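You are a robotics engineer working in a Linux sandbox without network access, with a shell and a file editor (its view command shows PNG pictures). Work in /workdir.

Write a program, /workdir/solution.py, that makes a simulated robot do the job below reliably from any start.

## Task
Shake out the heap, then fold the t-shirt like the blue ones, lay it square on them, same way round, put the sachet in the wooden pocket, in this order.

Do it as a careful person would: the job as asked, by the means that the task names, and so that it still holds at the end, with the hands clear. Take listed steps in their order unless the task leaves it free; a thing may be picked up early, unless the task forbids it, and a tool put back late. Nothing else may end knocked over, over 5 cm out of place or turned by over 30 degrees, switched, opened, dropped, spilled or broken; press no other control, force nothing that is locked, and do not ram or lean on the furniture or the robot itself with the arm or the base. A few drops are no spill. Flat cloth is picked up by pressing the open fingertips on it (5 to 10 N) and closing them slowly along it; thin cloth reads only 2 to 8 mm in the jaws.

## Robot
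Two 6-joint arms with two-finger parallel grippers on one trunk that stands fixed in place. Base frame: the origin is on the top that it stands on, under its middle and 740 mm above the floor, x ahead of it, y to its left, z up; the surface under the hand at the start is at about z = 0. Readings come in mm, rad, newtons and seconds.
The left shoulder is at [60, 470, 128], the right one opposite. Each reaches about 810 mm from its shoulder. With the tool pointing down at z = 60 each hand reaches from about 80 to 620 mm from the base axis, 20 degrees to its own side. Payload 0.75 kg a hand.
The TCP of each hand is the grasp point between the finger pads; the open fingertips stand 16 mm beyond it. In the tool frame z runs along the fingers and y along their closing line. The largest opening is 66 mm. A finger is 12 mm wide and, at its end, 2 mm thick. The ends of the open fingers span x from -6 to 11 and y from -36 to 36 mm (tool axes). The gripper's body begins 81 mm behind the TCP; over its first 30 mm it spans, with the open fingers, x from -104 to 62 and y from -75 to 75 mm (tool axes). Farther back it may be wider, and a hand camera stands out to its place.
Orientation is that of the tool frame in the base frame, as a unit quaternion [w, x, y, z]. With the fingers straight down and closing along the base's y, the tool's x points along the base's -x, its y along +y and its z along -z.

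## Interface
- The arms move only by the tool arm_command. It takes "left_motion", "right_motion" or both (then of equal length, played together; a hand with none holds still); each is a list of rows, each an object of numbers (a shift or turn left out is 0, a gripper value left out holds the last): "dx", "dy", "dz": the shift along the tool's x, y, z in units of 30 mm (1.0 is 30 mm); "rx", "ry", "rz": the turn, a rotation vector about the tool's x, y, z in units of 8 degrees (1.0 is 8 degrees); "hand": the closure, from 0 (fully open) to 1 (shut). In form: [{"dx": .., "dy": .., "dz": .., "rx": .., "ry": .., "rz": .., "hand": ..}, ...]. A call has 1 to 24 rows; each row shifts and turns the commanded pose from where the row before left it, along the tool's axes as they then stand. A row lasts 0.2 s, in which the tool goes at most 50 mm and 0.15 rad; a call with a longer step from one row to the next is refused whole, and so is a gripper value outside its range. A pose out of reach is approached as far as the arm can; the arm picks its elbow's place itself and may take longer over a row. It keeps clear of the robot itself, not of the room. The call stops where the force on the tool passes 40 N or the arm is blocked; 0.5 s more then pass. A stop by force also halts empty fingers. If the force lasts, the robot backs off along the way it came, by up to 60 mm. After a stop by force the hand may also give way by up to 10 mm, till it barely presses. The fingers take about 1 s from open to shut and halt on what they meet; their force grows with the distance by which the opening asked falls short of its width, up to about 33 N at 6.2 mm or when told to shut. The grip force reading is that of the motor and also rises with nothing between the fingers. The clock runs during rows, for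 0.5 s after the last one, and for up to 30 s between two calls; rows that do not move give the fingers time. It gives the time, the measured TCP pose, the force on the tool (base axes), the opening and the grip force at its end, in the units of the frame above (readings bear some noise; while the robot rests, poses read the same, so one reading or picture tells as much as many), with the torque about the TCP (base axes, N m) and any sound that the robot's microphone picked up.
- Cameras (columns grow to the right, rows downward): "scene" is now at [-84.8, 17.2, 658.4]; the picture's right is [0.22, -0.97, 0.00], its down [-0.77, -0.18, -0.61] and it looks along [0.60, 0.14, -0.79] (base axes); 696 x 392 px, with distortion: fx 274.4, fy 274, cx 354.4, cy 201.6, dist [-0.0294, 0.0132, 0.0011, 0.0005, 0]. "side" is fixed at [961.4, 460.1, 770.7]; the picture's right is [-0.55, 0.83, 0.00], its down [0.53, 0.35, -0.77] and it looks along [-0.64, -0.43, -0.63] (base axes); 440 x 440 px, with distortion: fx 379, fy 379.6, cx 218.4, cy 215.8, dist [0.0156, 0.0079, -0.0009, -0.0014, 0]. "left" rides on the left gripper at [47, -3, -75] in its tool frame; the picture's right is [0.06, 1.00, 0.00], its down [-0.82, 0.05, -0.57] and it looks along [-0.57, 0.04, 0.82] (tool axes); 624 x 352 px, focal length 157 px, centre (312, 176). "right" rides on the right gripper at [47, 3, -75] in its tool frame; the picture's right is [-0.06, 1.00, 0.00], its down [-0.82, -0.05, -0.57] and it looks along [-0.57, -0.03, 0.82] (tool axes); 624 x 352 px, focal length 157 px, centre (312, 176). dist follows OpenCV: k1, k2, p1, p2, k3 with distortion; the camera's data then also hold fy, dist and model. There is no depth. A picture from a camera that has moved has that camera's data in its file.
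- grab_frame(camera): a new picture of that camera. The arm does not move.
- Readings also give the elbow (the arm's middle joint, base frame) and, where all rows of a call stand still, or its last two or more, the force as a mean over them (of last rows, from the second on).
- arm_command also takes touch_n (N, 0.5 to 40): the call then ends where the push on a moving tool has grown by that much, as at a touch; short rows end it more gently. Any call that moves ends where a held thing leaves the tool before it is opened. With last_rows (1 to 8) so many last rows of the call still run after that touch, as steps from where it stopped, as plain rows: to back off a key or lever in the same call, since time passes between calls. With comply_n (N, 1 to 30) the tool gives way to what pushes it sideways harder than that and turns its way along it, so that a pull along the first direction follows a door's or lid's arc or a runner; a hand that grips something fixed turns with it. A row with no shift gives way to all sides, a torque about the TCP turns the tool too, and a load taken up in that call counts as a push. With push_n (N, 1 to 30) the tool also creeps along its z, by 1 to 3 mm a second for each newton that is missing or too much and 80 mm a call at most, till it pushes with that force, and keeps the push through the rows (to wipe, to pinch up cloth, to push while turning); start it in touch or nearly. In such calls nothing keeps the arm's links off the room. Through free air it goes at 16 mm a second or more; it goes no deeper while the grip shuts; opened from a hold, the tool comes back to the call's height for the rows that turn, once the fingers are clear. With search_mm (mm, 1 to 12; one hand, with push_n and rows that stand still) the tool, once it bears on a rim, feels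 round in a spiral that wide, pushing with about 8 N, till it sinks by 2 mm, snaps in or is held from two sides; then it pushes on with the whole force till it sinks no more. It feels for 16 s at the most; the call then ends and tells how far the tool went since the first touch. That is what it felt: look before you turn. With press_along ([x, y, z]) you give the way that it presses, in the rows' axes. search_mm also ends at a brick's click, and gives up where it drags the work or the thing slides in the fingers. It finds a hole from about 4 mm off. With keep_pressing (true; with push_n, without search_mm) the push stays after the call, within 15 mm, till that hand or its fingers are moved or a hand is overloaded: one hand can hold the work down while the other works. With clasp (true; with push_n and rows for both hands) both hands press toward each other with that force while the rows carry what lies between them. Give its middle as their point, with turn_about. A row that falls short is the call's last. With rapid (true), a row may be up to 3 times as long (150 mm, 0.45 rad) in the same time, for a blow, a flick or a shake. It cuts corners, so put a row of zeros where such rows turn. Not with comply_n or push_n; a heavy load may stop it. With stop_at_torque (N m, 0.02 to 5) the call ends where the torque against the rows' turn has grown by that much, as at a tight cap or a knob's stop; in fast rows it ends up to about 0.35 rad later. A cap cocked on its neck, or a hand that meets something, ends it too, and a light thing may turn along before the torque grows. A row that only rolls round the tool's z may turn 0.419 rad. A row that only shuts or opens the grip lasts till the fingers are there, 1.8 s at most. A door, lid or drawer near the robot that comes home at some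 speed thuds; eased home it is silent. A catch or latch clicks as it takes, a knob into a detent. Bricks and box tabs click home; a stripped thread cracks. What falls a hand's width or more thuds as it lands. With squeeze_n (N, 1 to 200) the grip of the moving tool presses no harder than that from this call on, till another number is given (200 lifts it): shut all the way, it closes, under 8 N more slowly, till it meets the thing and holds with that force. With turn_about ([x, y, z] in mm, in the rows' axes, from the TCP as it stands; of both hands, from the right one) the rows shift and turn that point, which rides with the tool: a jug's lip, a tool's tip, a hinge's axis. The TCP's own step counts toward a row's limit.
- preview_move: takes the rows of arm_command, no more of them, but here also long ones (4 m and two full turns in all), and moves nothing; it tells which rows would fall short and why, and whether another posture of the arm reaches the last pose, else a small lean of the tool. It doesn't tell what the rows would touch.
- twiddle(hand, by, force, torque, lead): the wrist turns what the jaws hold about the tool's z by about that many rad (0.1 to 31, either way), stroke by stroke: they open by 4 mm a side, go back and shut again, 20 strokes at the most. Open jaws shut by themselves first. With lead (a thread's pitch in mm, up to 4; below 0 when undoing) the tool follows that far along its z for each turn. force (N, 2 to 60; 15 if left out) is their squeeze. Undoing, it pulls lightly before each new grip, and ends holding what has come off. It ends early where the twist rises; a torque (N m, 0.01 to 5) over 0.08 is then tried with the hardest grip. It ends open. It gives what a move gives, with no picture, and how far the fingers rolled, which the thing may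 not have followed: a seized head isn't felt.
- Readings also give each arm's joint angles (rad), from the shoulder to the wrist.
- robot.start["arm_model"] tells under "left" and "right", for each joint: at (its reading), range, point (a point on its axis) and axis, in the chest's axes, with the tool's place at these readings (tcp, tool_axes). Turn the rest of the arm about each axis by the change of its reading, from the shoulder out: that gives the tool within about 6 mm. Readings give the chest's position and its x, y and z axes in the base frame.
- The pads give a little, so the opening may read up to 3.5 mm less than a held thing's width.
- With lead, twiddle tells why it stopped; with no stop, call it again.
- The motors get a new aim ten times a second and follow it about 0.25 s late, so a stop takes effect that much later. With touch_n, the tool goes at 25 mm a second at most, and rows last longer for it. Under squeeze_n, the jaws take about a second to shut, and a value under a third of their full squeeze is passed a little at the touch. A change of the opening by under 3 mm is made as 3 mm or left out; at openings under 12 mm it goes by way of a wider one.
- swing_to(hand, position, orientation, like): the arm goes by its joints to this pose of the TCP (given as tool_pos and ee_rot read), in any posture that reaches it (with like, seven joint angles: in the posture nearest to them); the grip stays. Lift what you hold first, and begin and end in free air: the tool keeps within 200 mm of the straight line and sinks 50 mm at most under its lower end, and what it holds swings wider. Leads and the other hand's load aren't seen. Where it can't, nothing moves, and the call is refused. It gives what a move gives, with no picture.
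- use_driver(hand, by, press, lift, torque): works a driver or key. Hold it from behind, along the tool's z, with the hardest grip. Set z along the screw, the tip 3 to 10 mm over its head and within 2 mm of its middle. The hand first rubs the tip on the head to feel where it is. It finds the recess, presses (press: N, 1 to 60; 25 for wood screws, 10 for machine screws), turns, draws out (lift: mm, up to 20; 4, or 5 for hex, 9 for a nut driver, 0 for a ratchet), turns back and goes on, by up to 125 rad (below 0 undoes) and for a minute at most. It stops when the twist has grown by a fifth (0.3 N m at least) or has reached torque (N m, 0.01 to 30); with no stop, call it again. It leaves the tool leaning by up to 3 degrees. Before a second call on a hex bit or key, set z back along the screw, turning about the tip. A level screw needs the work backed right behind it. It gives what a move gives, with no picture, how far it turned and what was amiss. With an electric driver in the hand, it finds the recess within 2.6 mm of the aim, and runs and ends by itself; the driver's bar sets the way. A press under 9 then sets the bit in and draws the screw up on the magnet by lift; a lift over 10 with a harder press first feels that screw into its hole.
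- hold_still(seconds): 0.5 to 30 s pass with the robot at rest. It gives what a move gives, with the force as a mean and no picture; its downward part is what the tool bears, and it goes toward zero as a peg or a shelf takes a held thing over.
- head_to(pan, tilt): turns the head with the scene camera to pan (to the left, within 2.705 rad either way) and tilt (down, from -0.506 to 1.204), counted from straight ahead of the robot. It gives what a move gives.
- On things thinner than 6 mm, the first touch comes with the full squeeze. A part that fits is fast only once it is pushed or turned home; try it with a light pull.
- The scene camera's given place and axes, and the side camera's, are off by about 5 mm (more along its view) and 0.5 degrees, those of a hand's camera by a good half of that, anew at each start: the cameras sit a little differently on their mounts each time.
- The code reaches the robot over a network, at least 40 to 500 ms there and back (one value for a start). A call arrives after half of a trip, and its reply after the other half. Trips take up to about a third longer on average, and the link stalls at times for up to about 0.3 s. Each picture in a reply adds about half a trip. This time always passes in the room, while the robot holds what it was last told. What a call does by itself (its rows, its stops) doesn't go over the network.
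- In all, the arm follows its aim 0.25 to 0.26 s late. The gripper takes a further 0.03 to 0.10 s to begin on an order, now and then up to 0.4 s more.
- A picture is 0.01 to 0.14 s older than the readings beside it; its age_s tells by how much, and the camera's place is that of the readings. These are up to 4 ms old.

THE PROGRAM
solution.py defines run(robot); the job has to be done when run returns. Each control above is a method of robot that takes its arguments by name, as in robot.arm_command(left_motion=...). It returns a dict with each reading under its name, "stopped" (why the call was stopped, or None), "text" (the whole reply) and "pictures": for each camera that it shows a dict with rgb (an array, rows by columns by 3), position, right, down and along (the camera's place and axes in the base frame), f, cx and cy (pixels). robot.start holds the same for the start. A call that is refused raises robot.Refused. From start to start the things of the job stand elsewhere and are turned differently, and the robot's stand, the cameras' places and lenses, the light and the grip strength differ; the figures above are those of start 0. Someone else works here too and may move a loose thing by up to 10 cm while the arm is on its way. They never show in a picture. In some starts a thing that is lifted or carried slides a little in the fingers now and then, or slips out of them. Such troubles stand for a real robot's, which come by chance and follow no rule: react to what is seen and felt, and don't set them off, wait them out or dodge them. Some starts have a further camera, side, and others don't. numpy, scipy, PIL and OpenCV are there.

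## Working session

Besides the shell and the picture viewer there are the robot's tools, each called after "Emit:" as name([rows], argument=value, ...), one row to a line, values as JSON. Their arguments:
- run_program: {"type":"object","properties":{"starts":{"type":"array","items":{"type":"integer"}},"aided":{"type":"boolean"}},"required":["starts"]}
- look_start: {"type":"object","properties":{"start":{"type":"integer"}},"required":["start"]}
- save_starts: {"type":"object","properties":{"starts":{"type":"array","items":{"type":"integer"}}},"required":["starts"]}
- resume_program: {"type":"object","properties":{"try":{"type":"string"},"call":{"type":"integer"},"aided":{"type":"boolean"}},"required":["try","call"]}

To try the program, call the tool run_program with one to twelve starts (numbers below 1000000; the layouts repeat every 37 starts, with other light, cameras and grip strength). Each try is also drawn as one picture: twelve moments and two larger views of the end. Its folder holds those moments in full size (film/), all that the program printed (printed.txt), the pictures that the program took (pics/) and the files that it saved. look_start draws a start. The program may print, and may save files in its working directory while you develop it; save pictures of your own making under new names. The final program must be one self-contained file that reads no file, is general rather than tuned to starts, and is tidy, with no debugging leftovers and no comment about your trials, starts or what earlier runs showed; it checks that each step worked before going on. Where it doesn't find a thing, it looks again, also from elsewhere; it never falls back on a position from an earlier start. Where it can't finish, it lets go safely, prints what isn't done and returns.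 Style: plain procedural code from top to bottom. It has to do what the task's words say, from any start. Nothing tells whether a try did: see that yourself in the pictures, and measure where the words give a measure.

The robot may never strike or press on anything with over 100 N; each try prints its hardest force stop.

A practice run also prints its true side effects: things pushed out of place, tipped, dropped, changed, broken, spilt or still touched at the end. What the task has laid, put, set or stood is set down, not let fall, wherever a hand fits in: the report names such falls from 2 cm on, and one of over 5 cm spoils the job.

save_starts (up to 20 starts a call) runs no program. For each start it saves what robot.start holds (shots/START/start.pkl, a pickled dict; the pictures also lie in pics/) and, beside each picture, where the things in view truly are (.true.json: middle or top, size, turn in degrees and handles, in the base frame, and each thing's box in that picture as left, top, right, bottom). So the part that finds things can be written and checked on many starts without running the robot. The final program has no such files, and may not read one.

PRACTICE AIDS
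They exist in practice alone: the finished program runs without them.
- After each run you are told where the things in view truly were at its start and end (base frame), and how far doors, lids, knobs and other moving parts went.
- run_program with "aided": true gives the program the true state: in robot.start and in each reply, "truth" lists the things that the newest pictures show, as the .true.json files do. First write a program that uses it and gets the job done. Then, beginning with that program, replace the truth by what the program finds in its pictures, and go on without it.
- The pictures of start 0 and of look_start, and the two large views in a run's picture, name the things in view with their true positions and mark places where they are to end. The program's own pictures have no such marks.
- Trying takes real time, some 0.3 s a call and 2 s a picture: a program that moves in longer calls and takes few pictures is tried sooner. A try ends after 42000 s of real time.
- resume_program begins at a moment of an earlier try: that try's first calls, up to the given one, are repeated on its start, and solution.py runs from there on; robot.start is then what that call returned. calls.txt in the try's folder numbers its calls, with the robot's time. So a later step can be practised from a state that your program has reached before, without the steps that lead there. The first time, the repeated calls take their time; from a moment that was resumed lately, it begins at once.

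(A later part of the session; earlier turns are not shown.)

View /workdir/view/m.png

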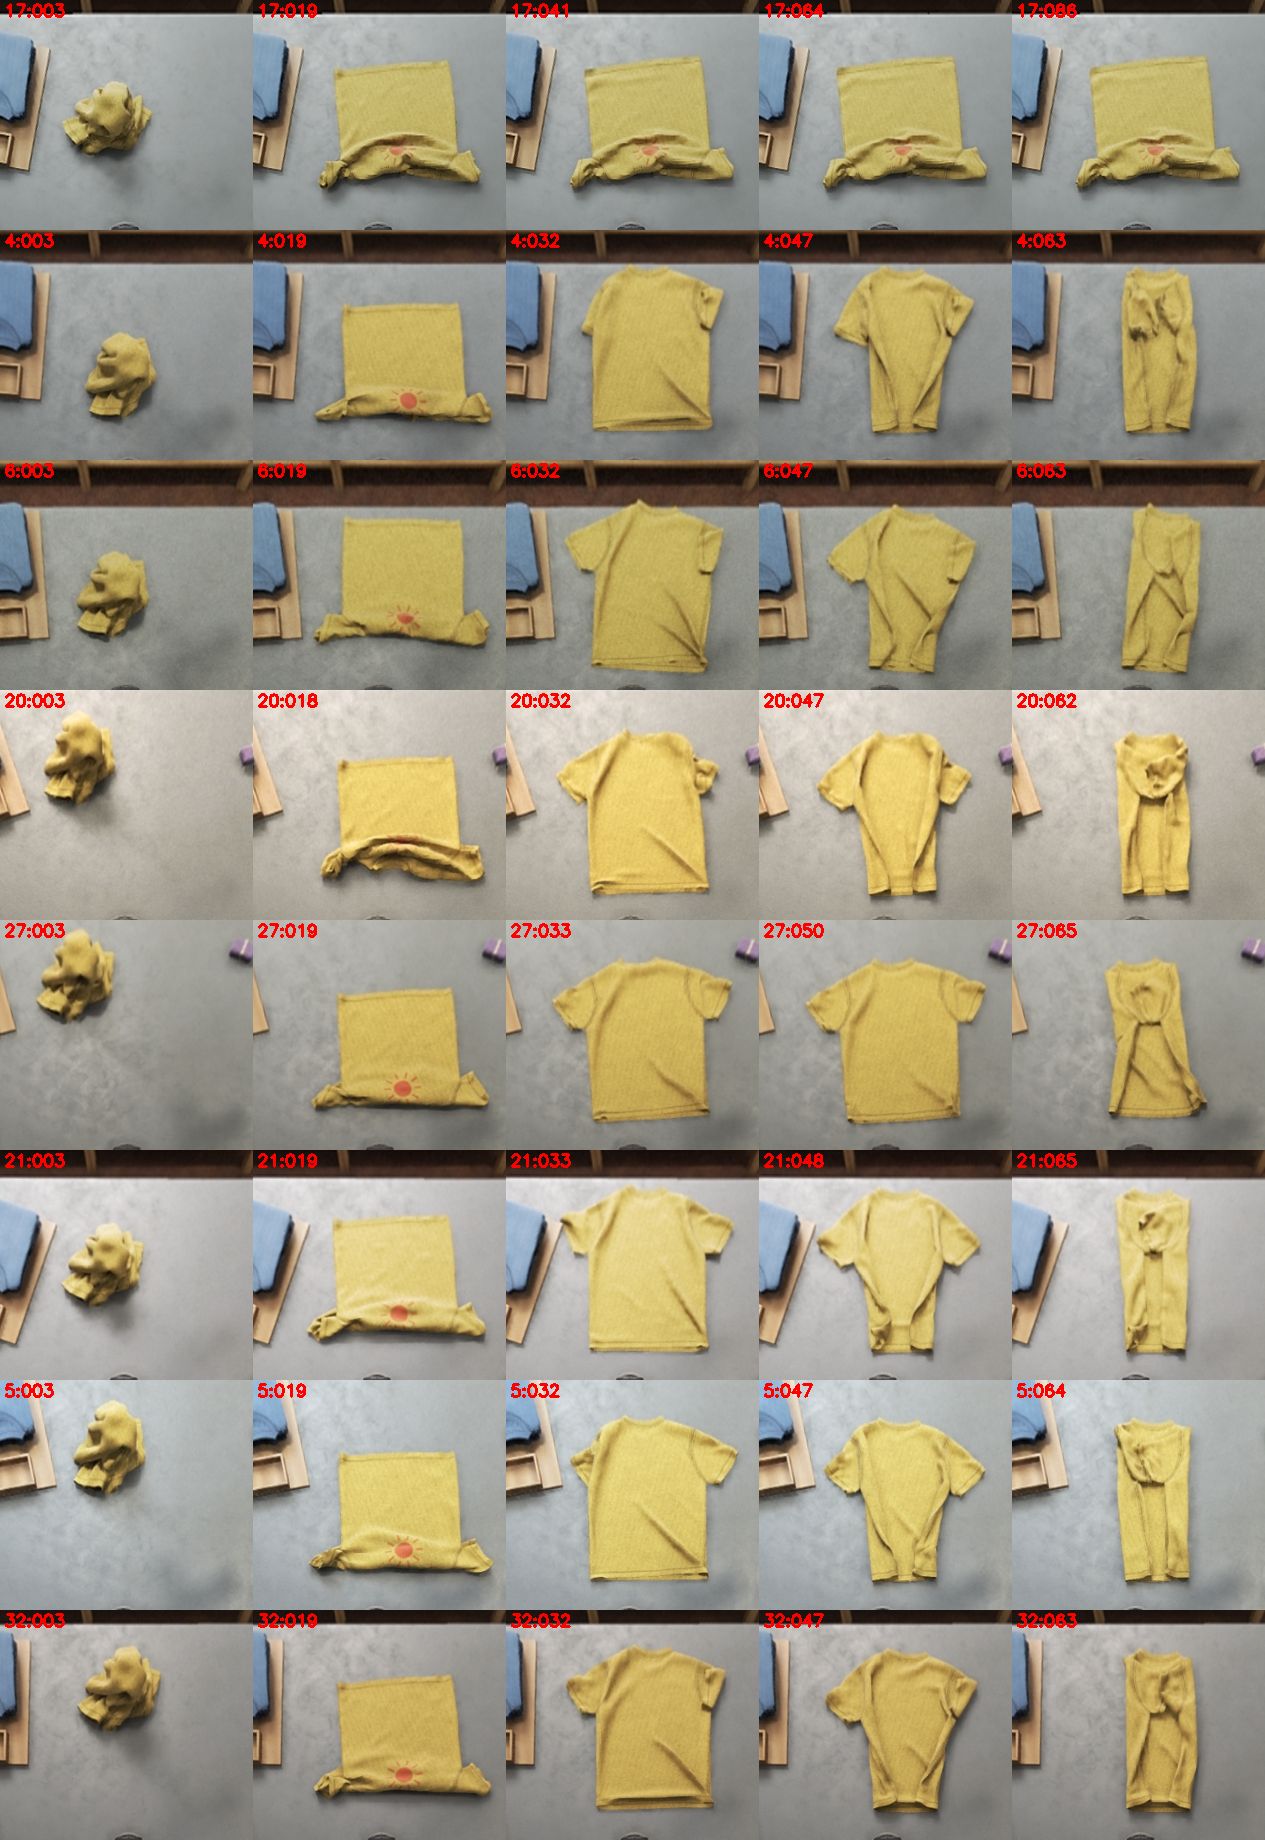

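```bash
cd /workdir && cat dev/mk.sh && wc -l dev/*.py && cat dev/lib.py
```

```text
#!/bin/bash
cat /workdir/dev/lib.py "$@" > /workdir/solution.py; python3 -m py_compile /workdir/solution.py && date
   251 dev/base2.py
   116 dev/base3.py
   117 dev/base4.py
    12 dev/cm.py
    26 dev/col.py
    14 dev/crop.py
    22 dev/dry.py
    10 dev/dry2.py
    23 dev/dry3.py
    25 dev/dry4.py
    32 dev/dry5.py
    30 dev/dry6.py
    21 dev/e1.py
    46 dev/e2.py
    97 dev/e3.py
    34 dev/eb.py
   104 dev/exp1.py
    34 dev/fake.py
    12 dev/fin.py
    31 dev/job3.py
    33 dev/job4.py
    10 dev/job_s.py
     4 dev/layouts.py
   124 dev/lib.py
    10 dev/mont.py
    15 dev/overview.py
    28 dev/pin.py
    13 dev/ps.py
    26 dev/run007.py
     4 dev/runner.py
    30 dev/sheet.py
    13 dev/t1.py
    17 dev/t10.py
    15 dev/t2.py
    15 dev/t3.py
    14 dev/t4.py
    15 dev/t5.py
    16 dev/t6.py
    24 dev/t7.py
    18 dev/t8.py
    22 dev/t9.py
   189 dev/task.py
   284 dev/task2.py
   210 dev/task3.py
   219 dev/task4.py
    24 dev/tv.py
   173 dev/vision.py
   135 dev/vision2.py
    12 dev/zoom.py
  2769 total
import numpy as np, cv2, time
from scipy.spatial.transform import Rotation as Rot
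HANDS=('left','right')
S={'cmd':{}, 'grip':{'left':0.,'right':0.}, 'r':None, 'n':0,'squeeze':200,'told':{'left':200,'right':200}}
def log(*a):
    with open('log.txt','a') as f: print(*a,file=f)
def A(*a): return np.array(a,float)
def unit(v): v=np.asarray(v,float); return v/max(np.linalg.norm(v),1e-9)
def rot(q): return Rot.from_quat([q[1],q[2],q[3],q[0]]).as_matrix()
def quat(R): q=Rot.from_matrix(R).as_quat(); return [float(q[3]),float(q[0]),float(q[1]),float(q[2])]
def rv(R): return Rot.from_matrix(R).as_rotvec()
def ex(v): return Rot.from_rotvec(v).as_matrix()
def pose(h): r=S['r']; return np.array(r[h+'_tool_pos'],float), rot(r[h+'_ee_rot'])
def shoulder(h): return A(60,470 if h=='left' else -470,128)
def frame(z,y):
    z=unit(z); y=unit(np.asarray(y,float)-z*np.dot(y,z)); return np.column_stack([np.cross(y,z),y,z])
def ori(yaw,tilt=0.):
    """heading yaw (deg) of the hand; tilt (deg) from straight down toward that heading"""
    a,t=np.radians(yaw),np.radians(tilt)
    return frame(A(np.cos(a)*np.sin(t),np.sin(a)*np.sin(t),-np.cos(t)),A(-np.sin(a),np.cos(a),0))
def radial(h,p): d=np.asarray(p)[:2]-shoulder(h)[:2]; return np.degrees(np.arctan2(d[1],d[0]))
def ik(h,p,R):
    w=np.asarray(p)-200*R[:,2]-shoulder(h)
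    az=np.arctan2(w[1],w[0]); rr=np.hypot(w[0],w[1]); d=np.hypot(rr,w[2])
    c=(d*d-305.9**2-300**2)/(2*305.9*300)
    if abs(c)>1: return None
    e=np.arccos(c); a=np.arctan2(rr,w[2])-np.arctan2(300*np.sin(e),305.9+300*np.cos(e))
    f=a+e; u=A(np.cos(az),np.sin(az),0); side=A(-np.sin(az),np.cos(az),0)
    fz=u*np.sin(f)+A(0,0,np.cos(f)); fx=np.cross(side,fz)
    M=np.column_stack([fx,side,fz]).T@R
    q5=np.arccos(np.clip(M[2,2],-1,1)); q4=np.arctan2(M[1,2],M[0,2]); q6=np.arctan2(M[2,1],-M[2,0])
    return A(az,a-0.197,e+0.197,q4,q5,q6)
def ok(h,p,R):
    q=ik(h,p,R)
    return q is not None and -1.7<q[1]<1.17 and 0.72<q[2]<2.9 and abs(q[3])<2.8 and 0.15<q[4]<2.12 and abs(q[5])<2.95
def begin(robot):
    S['robot']=robot; S['r']=robot.start
    for h in HANDS: S['cmd'][h]=pose(h); S['grip'][h]=0. if robot.start[h+'_gripper_width']>60 else (1. if robot.start[h+'_gripper_width']<15 else 1-robot.start[h+'_gripper_width']/66)
def truth(name='yellow t-shirt'):
    for t in S['r'].get('truth',[]) or []:
        if t['name']==name: return t
def show(tag,hands=HANDS):
    r=S['r']; s=f"[{tag}] t={r['time_s']} stop={r['stopped']}"
    for h in hands:
        p,R=pose(h); c,C=S['cmd'][h]
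        s+=f"\n    {h[0]} p={np.round(p,1)} err={np.round(p-c,1)} ang={np.round(np.degrees(rv(R@C.T)),1)} F={r[h+'_force']} w={r[h+'_gripper_width']} g={r[h+'_grip_force']}"
    log(s)
def play(paths,**opt):
    n=max(len(v) for v in paths.values())
    for i0 in range(0,n,24):
        rows={}
        for h,path in paths.items():
            path=path+[path[-1]]*(n-len(path))
            p0,R0=S['cmd'][h]; out=[]
            for p,R,g in path[i0:i0+24]:
                d=R0.T@(p-p0)/30; w=np.degrees(rv(R0.T@R))/8
                out.append(dict(dx=float(d[0]),dy=float(d[1]),dz=float(d[2]),rx=float(w[0]),ry=float(w[1]),rz=float(w[2]),hand=float(g)))
                p0,R0=np.array(p,float),R
            rows[h+'_motion']=out; S['cmd'][h]=(p0,R0); S['grip'][h]=g
        fast=any(np.linalg.norm([r['dx'],r['dy'],r['dz']])*30>49.5 or np.radians(np.linalg.norm([r['rx'],r['ry'],r['rz']])*8)>0.148 for v in rows.values() for r in v)
        more={'rapid':True} if fast else {}
        if any(S['told'][h]!=S['squeeze'] for h in paths): more['squeeze_n']=S['squeeze']; S['told'].update({h:S['squeeze'] for h in paths})
        S['r']=S['robot'].arm_command(**rows,**opt,**more)
        short=[l for l in S['r']['text'].splitlines() if 'out of reach' in l]
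        if S['r']['stopped'] or short:
            log('   STOPPED',S['r']['stopped'],short)
            for h in paths: S['cmd'][h]=pose(h)
            return False
    return True
def turn_between(h,a,b):
    """rotation vector from pose a to pose b, the long way round where the short one passes the wrist's stop"""
    w=rv(a[1].T@b[1]); qa,qb=ik(h,*a[:2]),ik(h,*b[:2])
    if qa is not None and qb is not None and abs(w[2])>1 and abs(qb[5]-qa[5]-w[2])>4: w=w*(1-2*np.pi/np.linalg.norm(w))
    return w
def seg(h,a,b,n):
    w=turn_between(h,a,b)
    return [(a[0]+(b[0]-a[0])*k/n,a[1]@ex(w*k/n),b[2]) for k in range(1,n+1)]
def route(ways,step=45.,turn=0.14):
    """ways: hand -> list of (p,R,grip) (None keeps); both lists equally long"""
    cur={h:(*S['cmd'][h],S['grip'][h]) for h in ways}; paths={h:[] for h in ways}
    for i in range(len(next(iter(ways.values())))):
        nxt={}; pace=999.
        for h in ways:
            w=list(ways[h][i])+[None]*4
            pace=min(pace,w[3] or step)
            nxt[h]=tuple(c if x is None else (np.array(x,float) if k<2 else x) for k,(c,x) in enumerate(zip(cur[h],w)))
            if not ok(h,*nxt[h][:2]): log('   unreachable?',h,np.round(nxt[h][0]),ik(h,*nxt[h][:2]))
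        n=max(1,*[int(np.ceil(max(np.linalg.norm(nxt[h][0]-cur[h][0])/pace,np.linalg.norm(turn_between(h,cur[h],nxt[h]))/(turn*max(1,pace/50))))) for h in ways])
        for h in ways: paths[h]+=seg(h,cur[h],nxt[h],n)
        cur=nxt
    return paths
def go(step=45.,turn=0.14,opt={},**ways):
    return play(route({h:(w if isinstance(w,list) else [w]) for h,w in ways.items()},step,turn),**opt)
def grip(g,hands,n=1,**opt):
    paths={}
    for h in hands:
        g0=S['grip'][h]; paths[h]=[(*S['cmd'][h],g0+(g-g0)*k/n) for k in range(1,n+1)]
    return play(paths,**opt)
def snap(*cams):
    out=[]
    for c in cams:
        r=S['robot'].grab_frame(camera=c); out.append(r['pictures'][c])
        if 'truth' in r: S['r']['truth']=r['truth']
    return out[0] if len(out)==1 else out
def head(pan,tilt): S['r']=S['robot'].head_to(pan=pan,tilt=tilt)
def project(cam,P):
    P=np.asarray(P,float)-cam['position']
    x,y,z=P@cam['right'],P@cam['down'],P@cam['along']; x,y=x/z,y/z
    k1,k2,p1,p2,k3=cam.get('dist',[0]*5); r2=x*x+y*y; g=1+r2*(k1+r2*(k2+r2*k3))
    return np.stack([cam['cx']+cam['f']*(x*g+2*p1*x*y+p2*(r2+2*x*x)),cam['cy']+cam.get('fy',cam['f'])*(y*g+p1*(r2+2*y*y)+2*p2*x*y)],-1)
def rays(cam,uv):
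    K=A([cam['f'],0,cam['cx']],[0,cam.get('fy',cam['f']),cam['cy']],[0,0,1])
    n=cv2.undistortPoints(np.asarray(uv,float).reshape(-1,1,2),K,np.array(cam.get('dist',[0.]*5),float)).reshape(-1,2)
    return n[:,:1]*cam['right']+n[:,1:]*cam['down']+cam['along']
def onplane(cam,uv,z=0.):
    d=rays(cam,uv); return cam['position']+d*((z-cam['position'][2])/d[:,2:])
def top(cam,z=0.,x=(-100,700),y=(-550,550),mm=2.):
    X,Y=np.meshgrid(np.arange(x[1],x[0],-mm),np.arange(y[1],y[0],-mm),indexing='ij')
    uv=project(cam,np.stack([X,Y,np.full_like(X,z)],-1)).astype(np.float32)
    return cv2.remap(cam['rgb'],uv[...,0],uv[...,1],cv2.INTER_CUBIC)

def tcp(tip,R): return np.asarray(tip,float)-16*R[:,2]
def tip(h): p,R=pose(h); return p+16*R[:,2]
def at(xy,z,R,g=None,pace=None): return (tcp(A(xy[0],xy[1],z),R),R,g,pace)
```

```bash
cd /workdir && cat dev/vision.py
```

```text
from scipy import ndimage, optimize
CELL=2.0
ORIGIN=A(-100,-700)
GRID=np.stack(np.meshgrid(np.arange(-100,880,CELL),np.arange(-700,700,CELL)),-1)
PILE=A(229,189); PILE_TOP=50.; BOARD=A(340,230); POCKET=129.; PILE_AHEAD=177.
SHIRT_LENGTH,SHIRT_HALF=425.,158.
def perp(v): return A(-v[1],v[0])
def heading(v): return float(np.degrees(np.arctan2(v[1],v[0])))
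def along(deg): return A(np.cos(np.radians(deg)),np.sin(np.radians(deg)))
def lift(xy,z): xy=np.asarray(xy,float); return np.concatenate([xy[...,:2],np.full(xy.shape[:-1]+(1,),float(z))],-1)
def cells(P): return (np.asarray(P,float)[...,:2]-ORIGIN)/CELL
def sample(img,P):
    c=cells(P); return ndimage.map_coordinates(img.astype(np.float32),[c[...,1],c[...,0]],order=1)
def disc(mm): n=2*int(round(mm/CELL))+1; return cv2.getStructuringElement(cv2.MORPH_ELLIPSE,(n,n))
def grown(mask,mm): return cv2.dilate(mask.astype(np.uint8),disc(mm))>0
def solid_part(mask,mm): return cv2.morphologyEx(mask.astype(np.uint8),cv2.MORPH_OPEN,disc(mm))>0
def plan_view(cam,z):
    P=lift(GRID,z); uv=project(cam,P).astype(np.float32)
    d=P-cam['position']; uv[d@cam['along']<0.3*np.linalg.norm(d,axis=-1)]=-9
    return cv2.remap(cv2.GaussianBlur(cam['rgb'].astype(np.float32),(0,0),0.6),uv[...,0],uv[...,1],cv2.INTER_LINEAR)
def table_grey(cam):
    if 'grey' not in cam:
        px=plan_view(cam,0)[(np.abs(GRID[...,0]-300)<220)&(np.abs(GRID[...,1])<520)]
        px=px[(px.min(1)>45)&(px.max(1)<1.35*px.min(1))]
        cam['grey']=np.median(px[px[:,1]>=np.percentile(px[:,1],35)],0) if len(px)>200 else A(150,150,145)
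    return cam['grey']
def colours(cam,z):
    l=np.log(plan_view(cam,z)/table_grey(cam)+0.02)
    a,b,v=l[...,0]-l[...,1],l[...,1]-l[...,2],np.exp(l.max(-1))
    lit=v>0.16
    return {'yellow':lit&(b>0.24)&(b>2.15*a),
            'wood':(v>0.3)&(a>0.07)&(b>0.08)&(b<=2.15*a),
            'blue':(v>0.3)&(a<-0.075)&(a+b<-0.17),
            'purple':lit&(a>0.05)&(b<-0.07)&(a-b>0.17),
            'grey':(v>0.33)&(np.abs(a+0.01)<0.1)&(np.abs(b)<0.17),
            'seen':~grown(v<=0.03,4),'light':v,'red':lit&(a>0.42)&(b<1.2*a)}
def blob(mask,least=400.,close=3):
    m=cv2.morphologyEx(mask.astype(np.uint8),cv2.MORPH_CLOSE,disc(close))
    m=cv2.morphologyEx(m,cv2.MORPH_OPEN,disc(4))
    lab,n=ndimage.label(m)
    if n==0: return None
    size=np.bincount(lab.ravel())[1:]
    return ndimage.binary_fill_holes(lab==1+size.argmax()) if size.max()*CELL**2>=least else None
def outline(mask,step=3.):
    c=max(cv2.findContours(mask.astype(np.uint8),cv2.RETR_EXTERNAL,cv2.CHAIN_APPROX_NONE)[0],key=len)[:,0]*CELL+ORIGIN
    if cv2.contourArea(c.astype(np.float32),True)<0: c=c[::-1]
    c=ndimage.gaussian_filter1d(c,1.2,axis=0,mode='wrap'); c=np.vstack([c,c[:1]])
    s=np.r_[0,np.cumsum(np.linalg.norm(np.diff(c,axis=0),axis=1))]; t=np.arange(0,s[-1],step)
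    return np.c_[np.interp(t,s,c[:,0]),np.interp(t,s,c[:,1])]
def filled_hull(P): return cv2.fillConvexPoly(np.zeros(GRID.shape[:2],np.uint8),cv2.convexHull(cells(P).round().astype(np.int32)),1)>0
def find_table(cam):
    c=colours(cam,0)
    arms=(GRID[...,0]<240)&(np.abs(GRID[...,1])>380)
    m=cv2.morphologyEx(((c['grey']|c['yellow'])&~arms).astype(np.uint8),cv2.MORPH_CLOSE,disc(4))
    main=blob(solid_part(m,20)); pile=blob(c['blue']&grown(main,260),15000)
    if pile is not None: main|=grown(pile,110)&solid_part(m,10)&(GRID[...,0]<GRID[main][:,0].max())
    return filled_hull(GRID[main])
def signed_distance(mask):
    return (ndimage.distance_transform_edt(~mask)-ndimage.distance_transform_edt(mask)+np.where(mask,0.5,-0.5))*CELL
def place(P,x): return x[:2]+P[...,:1]*along(x[2])+P[...,1:2]*perp(along(x[2]))
def shadow(cam,P,z):
    """where points P appear on the level z"""
    o=cam['position']; return (o+(P-o)*((z-o[2])/(P[...,2:]-o[2])))[...,:2]
def fit_solid(cam,edge,z,solid,guesses,spread=3.):
    """pose (x, y, heading) at which the outline of a convex solid, drawn on level z, runs through the points of edge"""
    def misfit(x):
        h=shadow(cam,np.c_[place(solid,x),solid[:,2]],z); h=h[cv2.convexHull(h.astype(np.float32),returnPoints=False)[:,0]]
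        n=np.roll(h,-1,0)-h; n=np.c_[n[:,1],-n[:,0]]/np.linalg.norm(n,axis=1)[:,None]
        return (edge@n.T-(h*n).sum(1)).max(1)
    best=min((optimize.least_squares(misfit,g,loss='cauchy',f_scale=spread,max_nfev=30) for g in guesses),key=lambda r:r.cost)
    return best.x,float(np.median(np.abs(best.fun)))
def free_edge(mask,hidden,gap=7):
    """the points of a mask's outline that do not border on what may hide more of it"""
    edge=outline(mask); return edge[sample(grown(hidden,gap),edge)<0.5]
def block(half,z0,z1): return np.array([[a*half[0],b*half[1],z] for a in(-1,1) for b in(-1,1) for z in(z0,z1)],float)
def folded_solid(z0,z1):
    rim=[(110,78),(100,89),(-88,90),(-112,48)]
    return np.array([[a,s*b,z] for a,b in rim for s in(-1,1) for z in(z0,z1)],float)
def find_sachet(cam,room):
    c=colours(cam,11); m=blob(c['purple']&c['seen']&room,700,close=9)
    edge=[] if m is None else free_edge(m,~c['seen'],3)
    if len(edge)<25: return None
    x,err=fit_solid(cam,edge,11,block((31,20),4,19),[A(*GRID[m].mean(0),a) for a in(0,45,90,135)])
    return x if err<4 else None
def find_board(cam,near=None):
    """pose of the board: the middle of its pocket and the heading from there to the pile"""
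    c=colours(cam,4); wood=c['wood']&c['seen']
    if near is None:
        blue=blob(c['blue']&grown(S['table'],60),15000)
        if blue is None: return None
        mid=GRID[blue].mean(0); wood=blob(wood&grown(S['table'],6)&(np.linalg.norm(GRID-mid,axis=-1)<300),3500,5)
        if wood is None: return None
        pocket=GRID[np.unravel_index(signed_distance(wood).argmin(),wood.shape)]; near=A(*pocket,heading(mid-pocket))
    else: wood=blob(wood&(np.linalg.norm(GRID-place(A(70,0),near),axis=-1)<290)&grown(S['table'],6),3000,5)
    if wood is None: return None
    edge=free_edge(wood,solid_part(c['blue']|c['yellow']|c['purple'],5)|~c['seen'])
    edge=edge[sample(grown(solid_part(c['grey'],3),10),edge)>0.5]
    if len(edge)<40: return None
    x,err=fit_solid(cam,edge,4,block(BOARD/2,0,6)+A(POCKET,0,0),[near+A(0,0,a) for a in(-15,0,15)],2.)
    return x if err<3 and abs(x[2]-near[2])<40 else None
def pile_on(board): return A(*place(A(PILE_AHEAD,-2),board),board[2])
def find_pile(cam,board):
    """pose of the pile: its middle and the heading from its collar to its far end"""
    guess=pile_on(board); c=colours(cam,42)
    blue=blob(c['blue']&(np.linalg.norm(GRID-guess[:2],axis=-1)<230),25000)
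    if blue is None: return guess
    x,err=fit_solid(cam,free_edge(blue,~c['seen']),42,folded_solid(40,43),[guess])
    return x if err<4 and np.linalg.norm(x[:2]-guess[:2])>20 else guess
def find_shirt(cam,table,z=4):
    c=colours(cam,z); room=cv2.dilate(table.astype(np.uint8),disc(10))>0
    y=c['yellow']&room
    return blob(y|(c['red']&(cv2.dilate(y.astype(np.uint8),disc(8))>0)&table&~c['wood']),8000)
def to_frame(P,x): return (np.asarray(P,float)[...,:2]-x[:2])@np.column_stack([along(x[2]),perp(along(x[2]))])
def far_ends(cam,shirt):
    """the two ends of the heap, the left one first"""
    edge=outline(shirt,4.); view=unit(edge.mean(0)-cam['position'][:2])
    d=edge[:,None]-edge[None]
    length=np.hypot(0.8*d@view,d@perp(view))*(d[...,1]>0.7*np.abs(d[...,0]))
    i,j=np.unravel_index(length.argmax(),length.shape)
    return edge[i],edge[j]
def corners(edge,arm=11):
    back,ahead=np.roll(edge,arm,0)-edge,np.roll(edge,-arm,0)-edge
    angle=np.degrees(np.arctan2(ahead[:,0]*back[:,1]-ahead[:,1]*back[:,0],(ahead*back).sum(1)))%360
    return np.flatnonzero((angle==ndimage.minimum_filter1d(angle,arm,mode='wrap'))&(angle<140))
def find_hem(shirt):
    """(misfit, corner a, corner b); the shirt lies to the left of the way from a to b"""
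    edge=outline(shirt); n=len(edge); best=None; idx=corners(edge)
    for i in idx:
        for j in idx:
            a,b=edge[i],edge[j]; width=np.linalg.norm(b-a); k=(j-i)%n
            if not 215<width<350 or 3*k>1.45*width: continue
            t=(b-a)/width; u=perp(t)
            bow=np.abs((np.roll(edge,-i,0)[:k]-a)@u).mean()
            s=np.arange(5,45)
            lean=sum(np.abs((edge[(m+d*s)%n]-edge[m])@t).mean() for m,d in((i,-1),(j,1)))
            misfit=abs(width-2*SHIRT_HALF+4)/20+bow/5+lean/16
            if best is None or misfit<best[0]: best=(misfit,a,b)
    return best
def side_line(P,lo,hi,sign):
    """outermost edge on one side between lo and hi along the shirt, as (offset, slope) and its roughness"""
    us=np.arange(lo,hi,8.); vs=[]
    for u in us:
        near=P[np.abs(P[:,0]-u)<4,1]*sign; vs.append(near.max()*sign if len(near) else 0.)
    fit=optimize.least_squares(lambda c:c[0]+c[1]*us-vs,[np.median(vs),0],loss='soft_l1',f_scale=2.,x_scale=[1,0.01])
    return fit.x,float(np.abs(fit.fun).mean())
def measure_flat(shirt):
    hem=find_hem(shirt)
    if hem is None: return None
    edge=outline(shirt); x=A(*(hem[1]+hem[2])/2,heading(perp(hem[2]-hem[1])))
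    for _ in range(2):
        P=to_frame(edge,x); (l,_),(r,_)=side_line(P,25,215,1),side_line(P,25,215,-1)
        x=A(*place(A(0,(l[0]+r[0])/2),x),x[2]+np.degrees(np.arctan((l[1]+r[1])/2)))
    P=to_frame(edge,x); width=l[0]-r[0]+120*(l[1]-r[1])
    body=np.array([(u,v) for u in range(15,400,6) for v in range(-140,141,7) if u<400-0.4*max(abs(v)-55,0)],float)
    return {'frame':x,'width':width,'length':P[np.abs(P[:,1])<80,0].max(),'cover':float(sample(shirt,place(body,x)).mean()),
            'area':shirt.sum()*CELL**2,'hem':hem[0],'span':(P[:,1].min(),P[:,1].max())}
def match_board(cam,near,side=1,span=30):
    """pose close to near at which the edges round the board's pocket end part wood from table most clearly"""
    rgb=cv2.GaussianBlur(cam['rgb'].astype(np.float32),(0,0),1.)
    warm=np.log((rgb[...,0]+6)/(rgb[...,2]+6)); seen=cv2.erode((cam['rgb'].max(-1)>0).astype(np.uint8),np.ones((7,7)))
    marks=np.array([(-41,s*v,-1,0) for s in(-1,1) for v in range(72,112,4)]+[(u,115*side,0,side) for u in range(-36,64,5)],float)
    eye=to_frame(cam['position'],near); level=np.where(((eye-marks[:,:2])*marks[:,2:]).sum(1)>0,1.,6.)
    k=np.arange(-span,span+1,1.5); shifts=np.stack(np.meshgrid(k,k),-1).reshape(-1,2); best=None
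    for turn in np.arange(-7.5,8,1.5):
        x=near+A(0,0,turn); step,both=0,1
        for depth in(-4.5,-1.5,1.5,4.5):
            P=shifts[:,None]+place(marks[:,:2]+depth*marks[:,2:],x)
            uv=project(cam,np.dstack([P,np.broadcast_to(level,P.shape[:2])])).astype(np.float32)
            step=step-np.sign(depth)*cv2.remap(warm,uv,None,cv2.INTER_LINEAR)/2; both=both*cv2.remap(seen,uv,None,cv2.INTER_NEAREST)
        gain=np.tanh(step/0.35)*both; score=gain.sum(1)-0.002*(shifts**2).sum(1)-0.02*turn**2; i=score.argmax()
        if best is None or score[i]>best[0]: best=(score[i],x+A(*shifts[i],0),gain[i,:20].sum(),gain[i,20:].sum())
    return best[1] if min(best[2:])>3.5 else None
def print_area(cam,shirt): return float((solid_part(colours(cam,6)['red'],2)&~grown(~shirt,8)).sum()*CELL**2)
```

```bash
cd /workdir && cat dev/base4.py
```

```text
SIDE={'left':1,'right':-1}
FAST=95.
V={}
def tr():
    t=truth()
    if t: log('   truth',{k:v for k,v in t.items() if k not in('name','box')})
def closure(mm): return 1-mm/66
def tipped(R,toward,tilt): return ex(lift(perp(along(toward)),0)*-np.radians(tilt))@R
def reach(h,points,head,least=0,pitch=(0,0),most=56):
    """hand with that heading, tilted no more than it takes to reach all the points"""
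    for tilt in np.arange(least,most+1,2.):
        R=tipped(ori(head,tilt),*pitch)
        if all(ok(h,tcp(p,R),R) for p in points): return R
    log('   no reach',h,np.round(points)); return R
def aloft(h,xy,z,least,pace=None):
    return at(xy,z,reach(h,[lift(xy,z)],radial(h,xy),least,most=88),None,pace)
def within(h,p,R):
    """R, or R tilted away from the shoulder until the fingertips reach p"""
    for tilt in np.arange(0,80,2.):
        Q=tipped(R,radial(h,p),tilt)
        if ok(h,tcp(p,Q),Q): return Q
    return R
def way(h,xy,z,R,grip=None,pace=None): return at(xy,z,within(h,lift(xy,z),R),grip,pace)
def aim(h): p,R=S['cmd'][h]; return p+16*R[:,2],R
def park_pose(h): return at((200,420*SIDE[h]),265,ori(-25*SIDE[h],20),None,FAST)
def raised(h,z,pace=None): p,R=aim(h); return way(h,p,max(p[2],z),R,None,pace)
def look():
    cam=snap('scene'); return cam,find_shirt(cam,S['table'])
def hand_view(h,z):
    """picture of a hand's camera with its own fingers blacked out, as colour maps on level z"""
    cam=snap(h); v,u=np.indices(cam['rgb'].shape[:2])
    gap=0.77*S['r'][h+'_gripper_width']-9+0.25*(v-143)
    cam['rgb']=np.maximum(cam['rgb'],1)*((v<134)|((np.abs(u-cam['cx'])<gap)&(v<260)))[...,None]
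    return cam if z is None else colours(cam,z)
def match_view(h,c,shirt,target):
    """where this hand finds the shirt, less where the scene camera found it"""
    prior=S['bias'][h]; i,j=cells(target+prior).round().astype(int); n,m=55,14
    cut=lambda img,r:np.pad(img.astype(np.float32),r)[j:j+2*r+1,i:i+2*r+1]
    k=(np.arange(-n,n+1)*CELL)**2
    weight=cut(c['seen'],n)*np.exp(-(k[:,None]+k)/(2*50.**2)).astype(np.float32)
    mine=cut(c['yellow'],n); i,j=cells(target).round().astype(int)
    miss=cv2.matchTemplate(cut(shirt,n+m),weight*(1-2*mine),cv2.TM_CCORR)+(weight*mine).sum()
    k=(np.arange(-m,m+1)*CELL)**2
    dy,dx=np.unravel_index((miss+0.12*(k[:,None]+k)).argmin(),miss.shape)
    found=prior-A(dx-m,dy-m)*CELL
    log('   match',h,np.round(found,1),'miss',round(float(miss[dy,dx])),'of',round(float(weight.sum())))
    return found
def edge_along(c,p,out,span):
    """how far from p the yellow ends on the line along out"""
    s=np.arange(-span,span,1.); P=p+s[:,None]*out
    y,seen=(np.mean([sample(c[n],P+k*perp(out)) for k in(-4,0,4)],0) for n in('yellow','seen'))
    score=np.cumsum((y-0.5)*seen); i=score.argmax()
    return float(s[i]) if score[i]>1.5 and score[i]-score[-1]>1.5 else None
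def hold(h,edge,out,bite,gap=9.,tilt=0.,pitch=4.,**more):
    """plan of a pinch across an edge: one fingertip that far in on the cloth, the other just outside and a little lower"""
    head=max((heading(perp(out)),heading(-perp(out))),key=lambda a:along(a)@along(0.7*radial(h,edge)))
    R=reach(h,[lift(edge,-8),lift(edge+12*along(head),50)],head,tilt,(heading(-out),pitch))
    return dict(edge=edge,out=out,bite=bite,gap=gap,R=R,ahead=along(head)*max(0,14-0.7*np.degrees(np.arccos(-R[2,2]))),**more)
def middle(g,edge): return edge+g['out']*(g['gap']-g['bite'])/2
def holds(h): return S['r'][h+'_gripper_width']>0.7
def hover(T,G,z):
    ways={}
    for h,g in G.items():
        c=closure(g['bite']+g['gap']); p=T[h]+g.get('ahead',0)
        ways[h]=[way(h,p-0.15*(p-aim(h)[0][:2]),z+55,g['R'],c,FAST),way(h,p,z,g['R'],c)]
    return go(**ways)
def press_shut(T,G,surface=2.,pace=22):
    go(**{h:at(T[h],surface+14,g['R'],closure(g['bite']+g['gap']),pace) for h,g in G.items()})
    give={h:np.linalg.norm(T[h]-shoulder(h)[:2])/375 for h in G}; lag={h:tip(h)-aim(h)[0] for h in G}
    off={h:np.clip(lag[h][:2],-6,6)+1.5*along(radial(h,T[h])) for h in G}
    go(**{h:at(T[h]-off[h],surface-np.clip(lag[h][2],-4,9)-V.get('F',5)*give[h],G[h]['R'],None,12) for h in G}); log('   lag',{h:np.round(lag[h],1) for h in G}); show('down',G)
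    paths={}
    for h,g in G.items():
        p,R=S['cmd'][h]; force=S['r'][h+'_force'][2]
        p=p-A(0,0,np.clip(10-force,0,8)*give[h]-np.clip(force-18,0,6)*give[h]/2)
        shift=-lift(g['out'],0)*g.get('follow',0.35)*(g['bite']+g['gap'])
        paths[h]=[(p,R,S['grip'][h])]+[(p+shift*k,R,1.) for k in(0.05,0.3,0.65,1,1,1)]
    S['squeeze']=30; play(paths); S['squeeze']=200
    if any(S['r'][h+'_grip_force']<10 and holds(h) for h in G): grip(1.,G)
    show('pinch',G)
    return {h:g for h,g in G.items() if not holds(h)}
def pinch(shirt,G,surface=2.,z=3.):
    for attempt in range(3):
        hover({h:middle(g,g['edge'])+S['bias'][h] for h,g in G.items()},G,surface+38); T={}
        for h,g in G.items():
            c=hand_view(h,z); S['bias'][h]=match_view(h,c,shirt,g['edge']); e=g['edge']+S['bias'][h]; d=[None,None]
            if 'side' in g:
                d[0]=edge_along(c,e-g['out']*g['bite']*0.8+g['side']*g['inset'],g['side'],16); e=e+g['side']*(d[0] or 0)
            d[1]=edge_along(c,e,g['out'],16+6*attempt); e=e+g['out']*(d[1] or 0)
            log('   side, edge',d); g['found']=e-S['bias'][h]; T[h]=middle(g,e)
        G=press_shut(T,G,surface)
        if not G: return True
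        log('   MISSED',list(G))
        for g in G.values(): g['bite']+=4; g['gap']+=2
    return False
def let_go(hands,opening=24,sweep=None):
    paths={h:[(*S['cmd'][h],closure(max(14,S['r'][h+'_gripper_width']+8) if sweep else opening))] for h in hands}; ways={}
    for h in hands:
        S['grip'][h]=closure(opening); p,R=aim(h); q=p[:2]+(sweep[h] if sweep else 0)
        ways[h]=[way(h,q,p[2]+8,R,None,14),way(h,q,p[2]+45,R,None,30),way(h,q+25*along(radial(h,q)+180),max(125,p[2]+60),R,None,FAST),park_pose(h)]
    rest=route(ways)
    return play({h:paths[h]+rest[h] for h in hands})
def shake(times,drop=80):
    paths={}
    for h in HANDS:
        p,R=S['cmd'][h]; low=p-A(0,0,drop); paths[h]=[(low,R,1.),(low,R,1.),(p,R,1.),(p,R,1.)]*times
    return paths
def spot(x,h,u,v): return place(A(u,v*SIDE[h]),x)
def rim(shirt,x,h): return to_frame(outline(shirt,2.),x)*[1,SIDE[h]]
def width_at(P,u): return P[np.abs(P[:,0]-u)<5,1].max()
def outward(x,h): return perp(along(x[2]))*SIDE[h]
def measure_strip(shirt,x):
    edge=outline(shirt)
    P=to_frame(edge,x); (l,el),(r,er)=side_line(P,20,385,1),side_line(P,20,385,-1)
    x=A(*place(A(0,(l[0]+r[0])/2),x),x[2]+np.degrees(np.arctan((l[1]+r[1])/2)))
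    P=to_frame(edge,x); log('strip',[(u,round(width_at(P,u)),round(width_at(P*[1,-1],u))) for u in range(20,400,60)],'ext',np.round(P.min(0)),np.round(P.max(0)))
    return x,P
```

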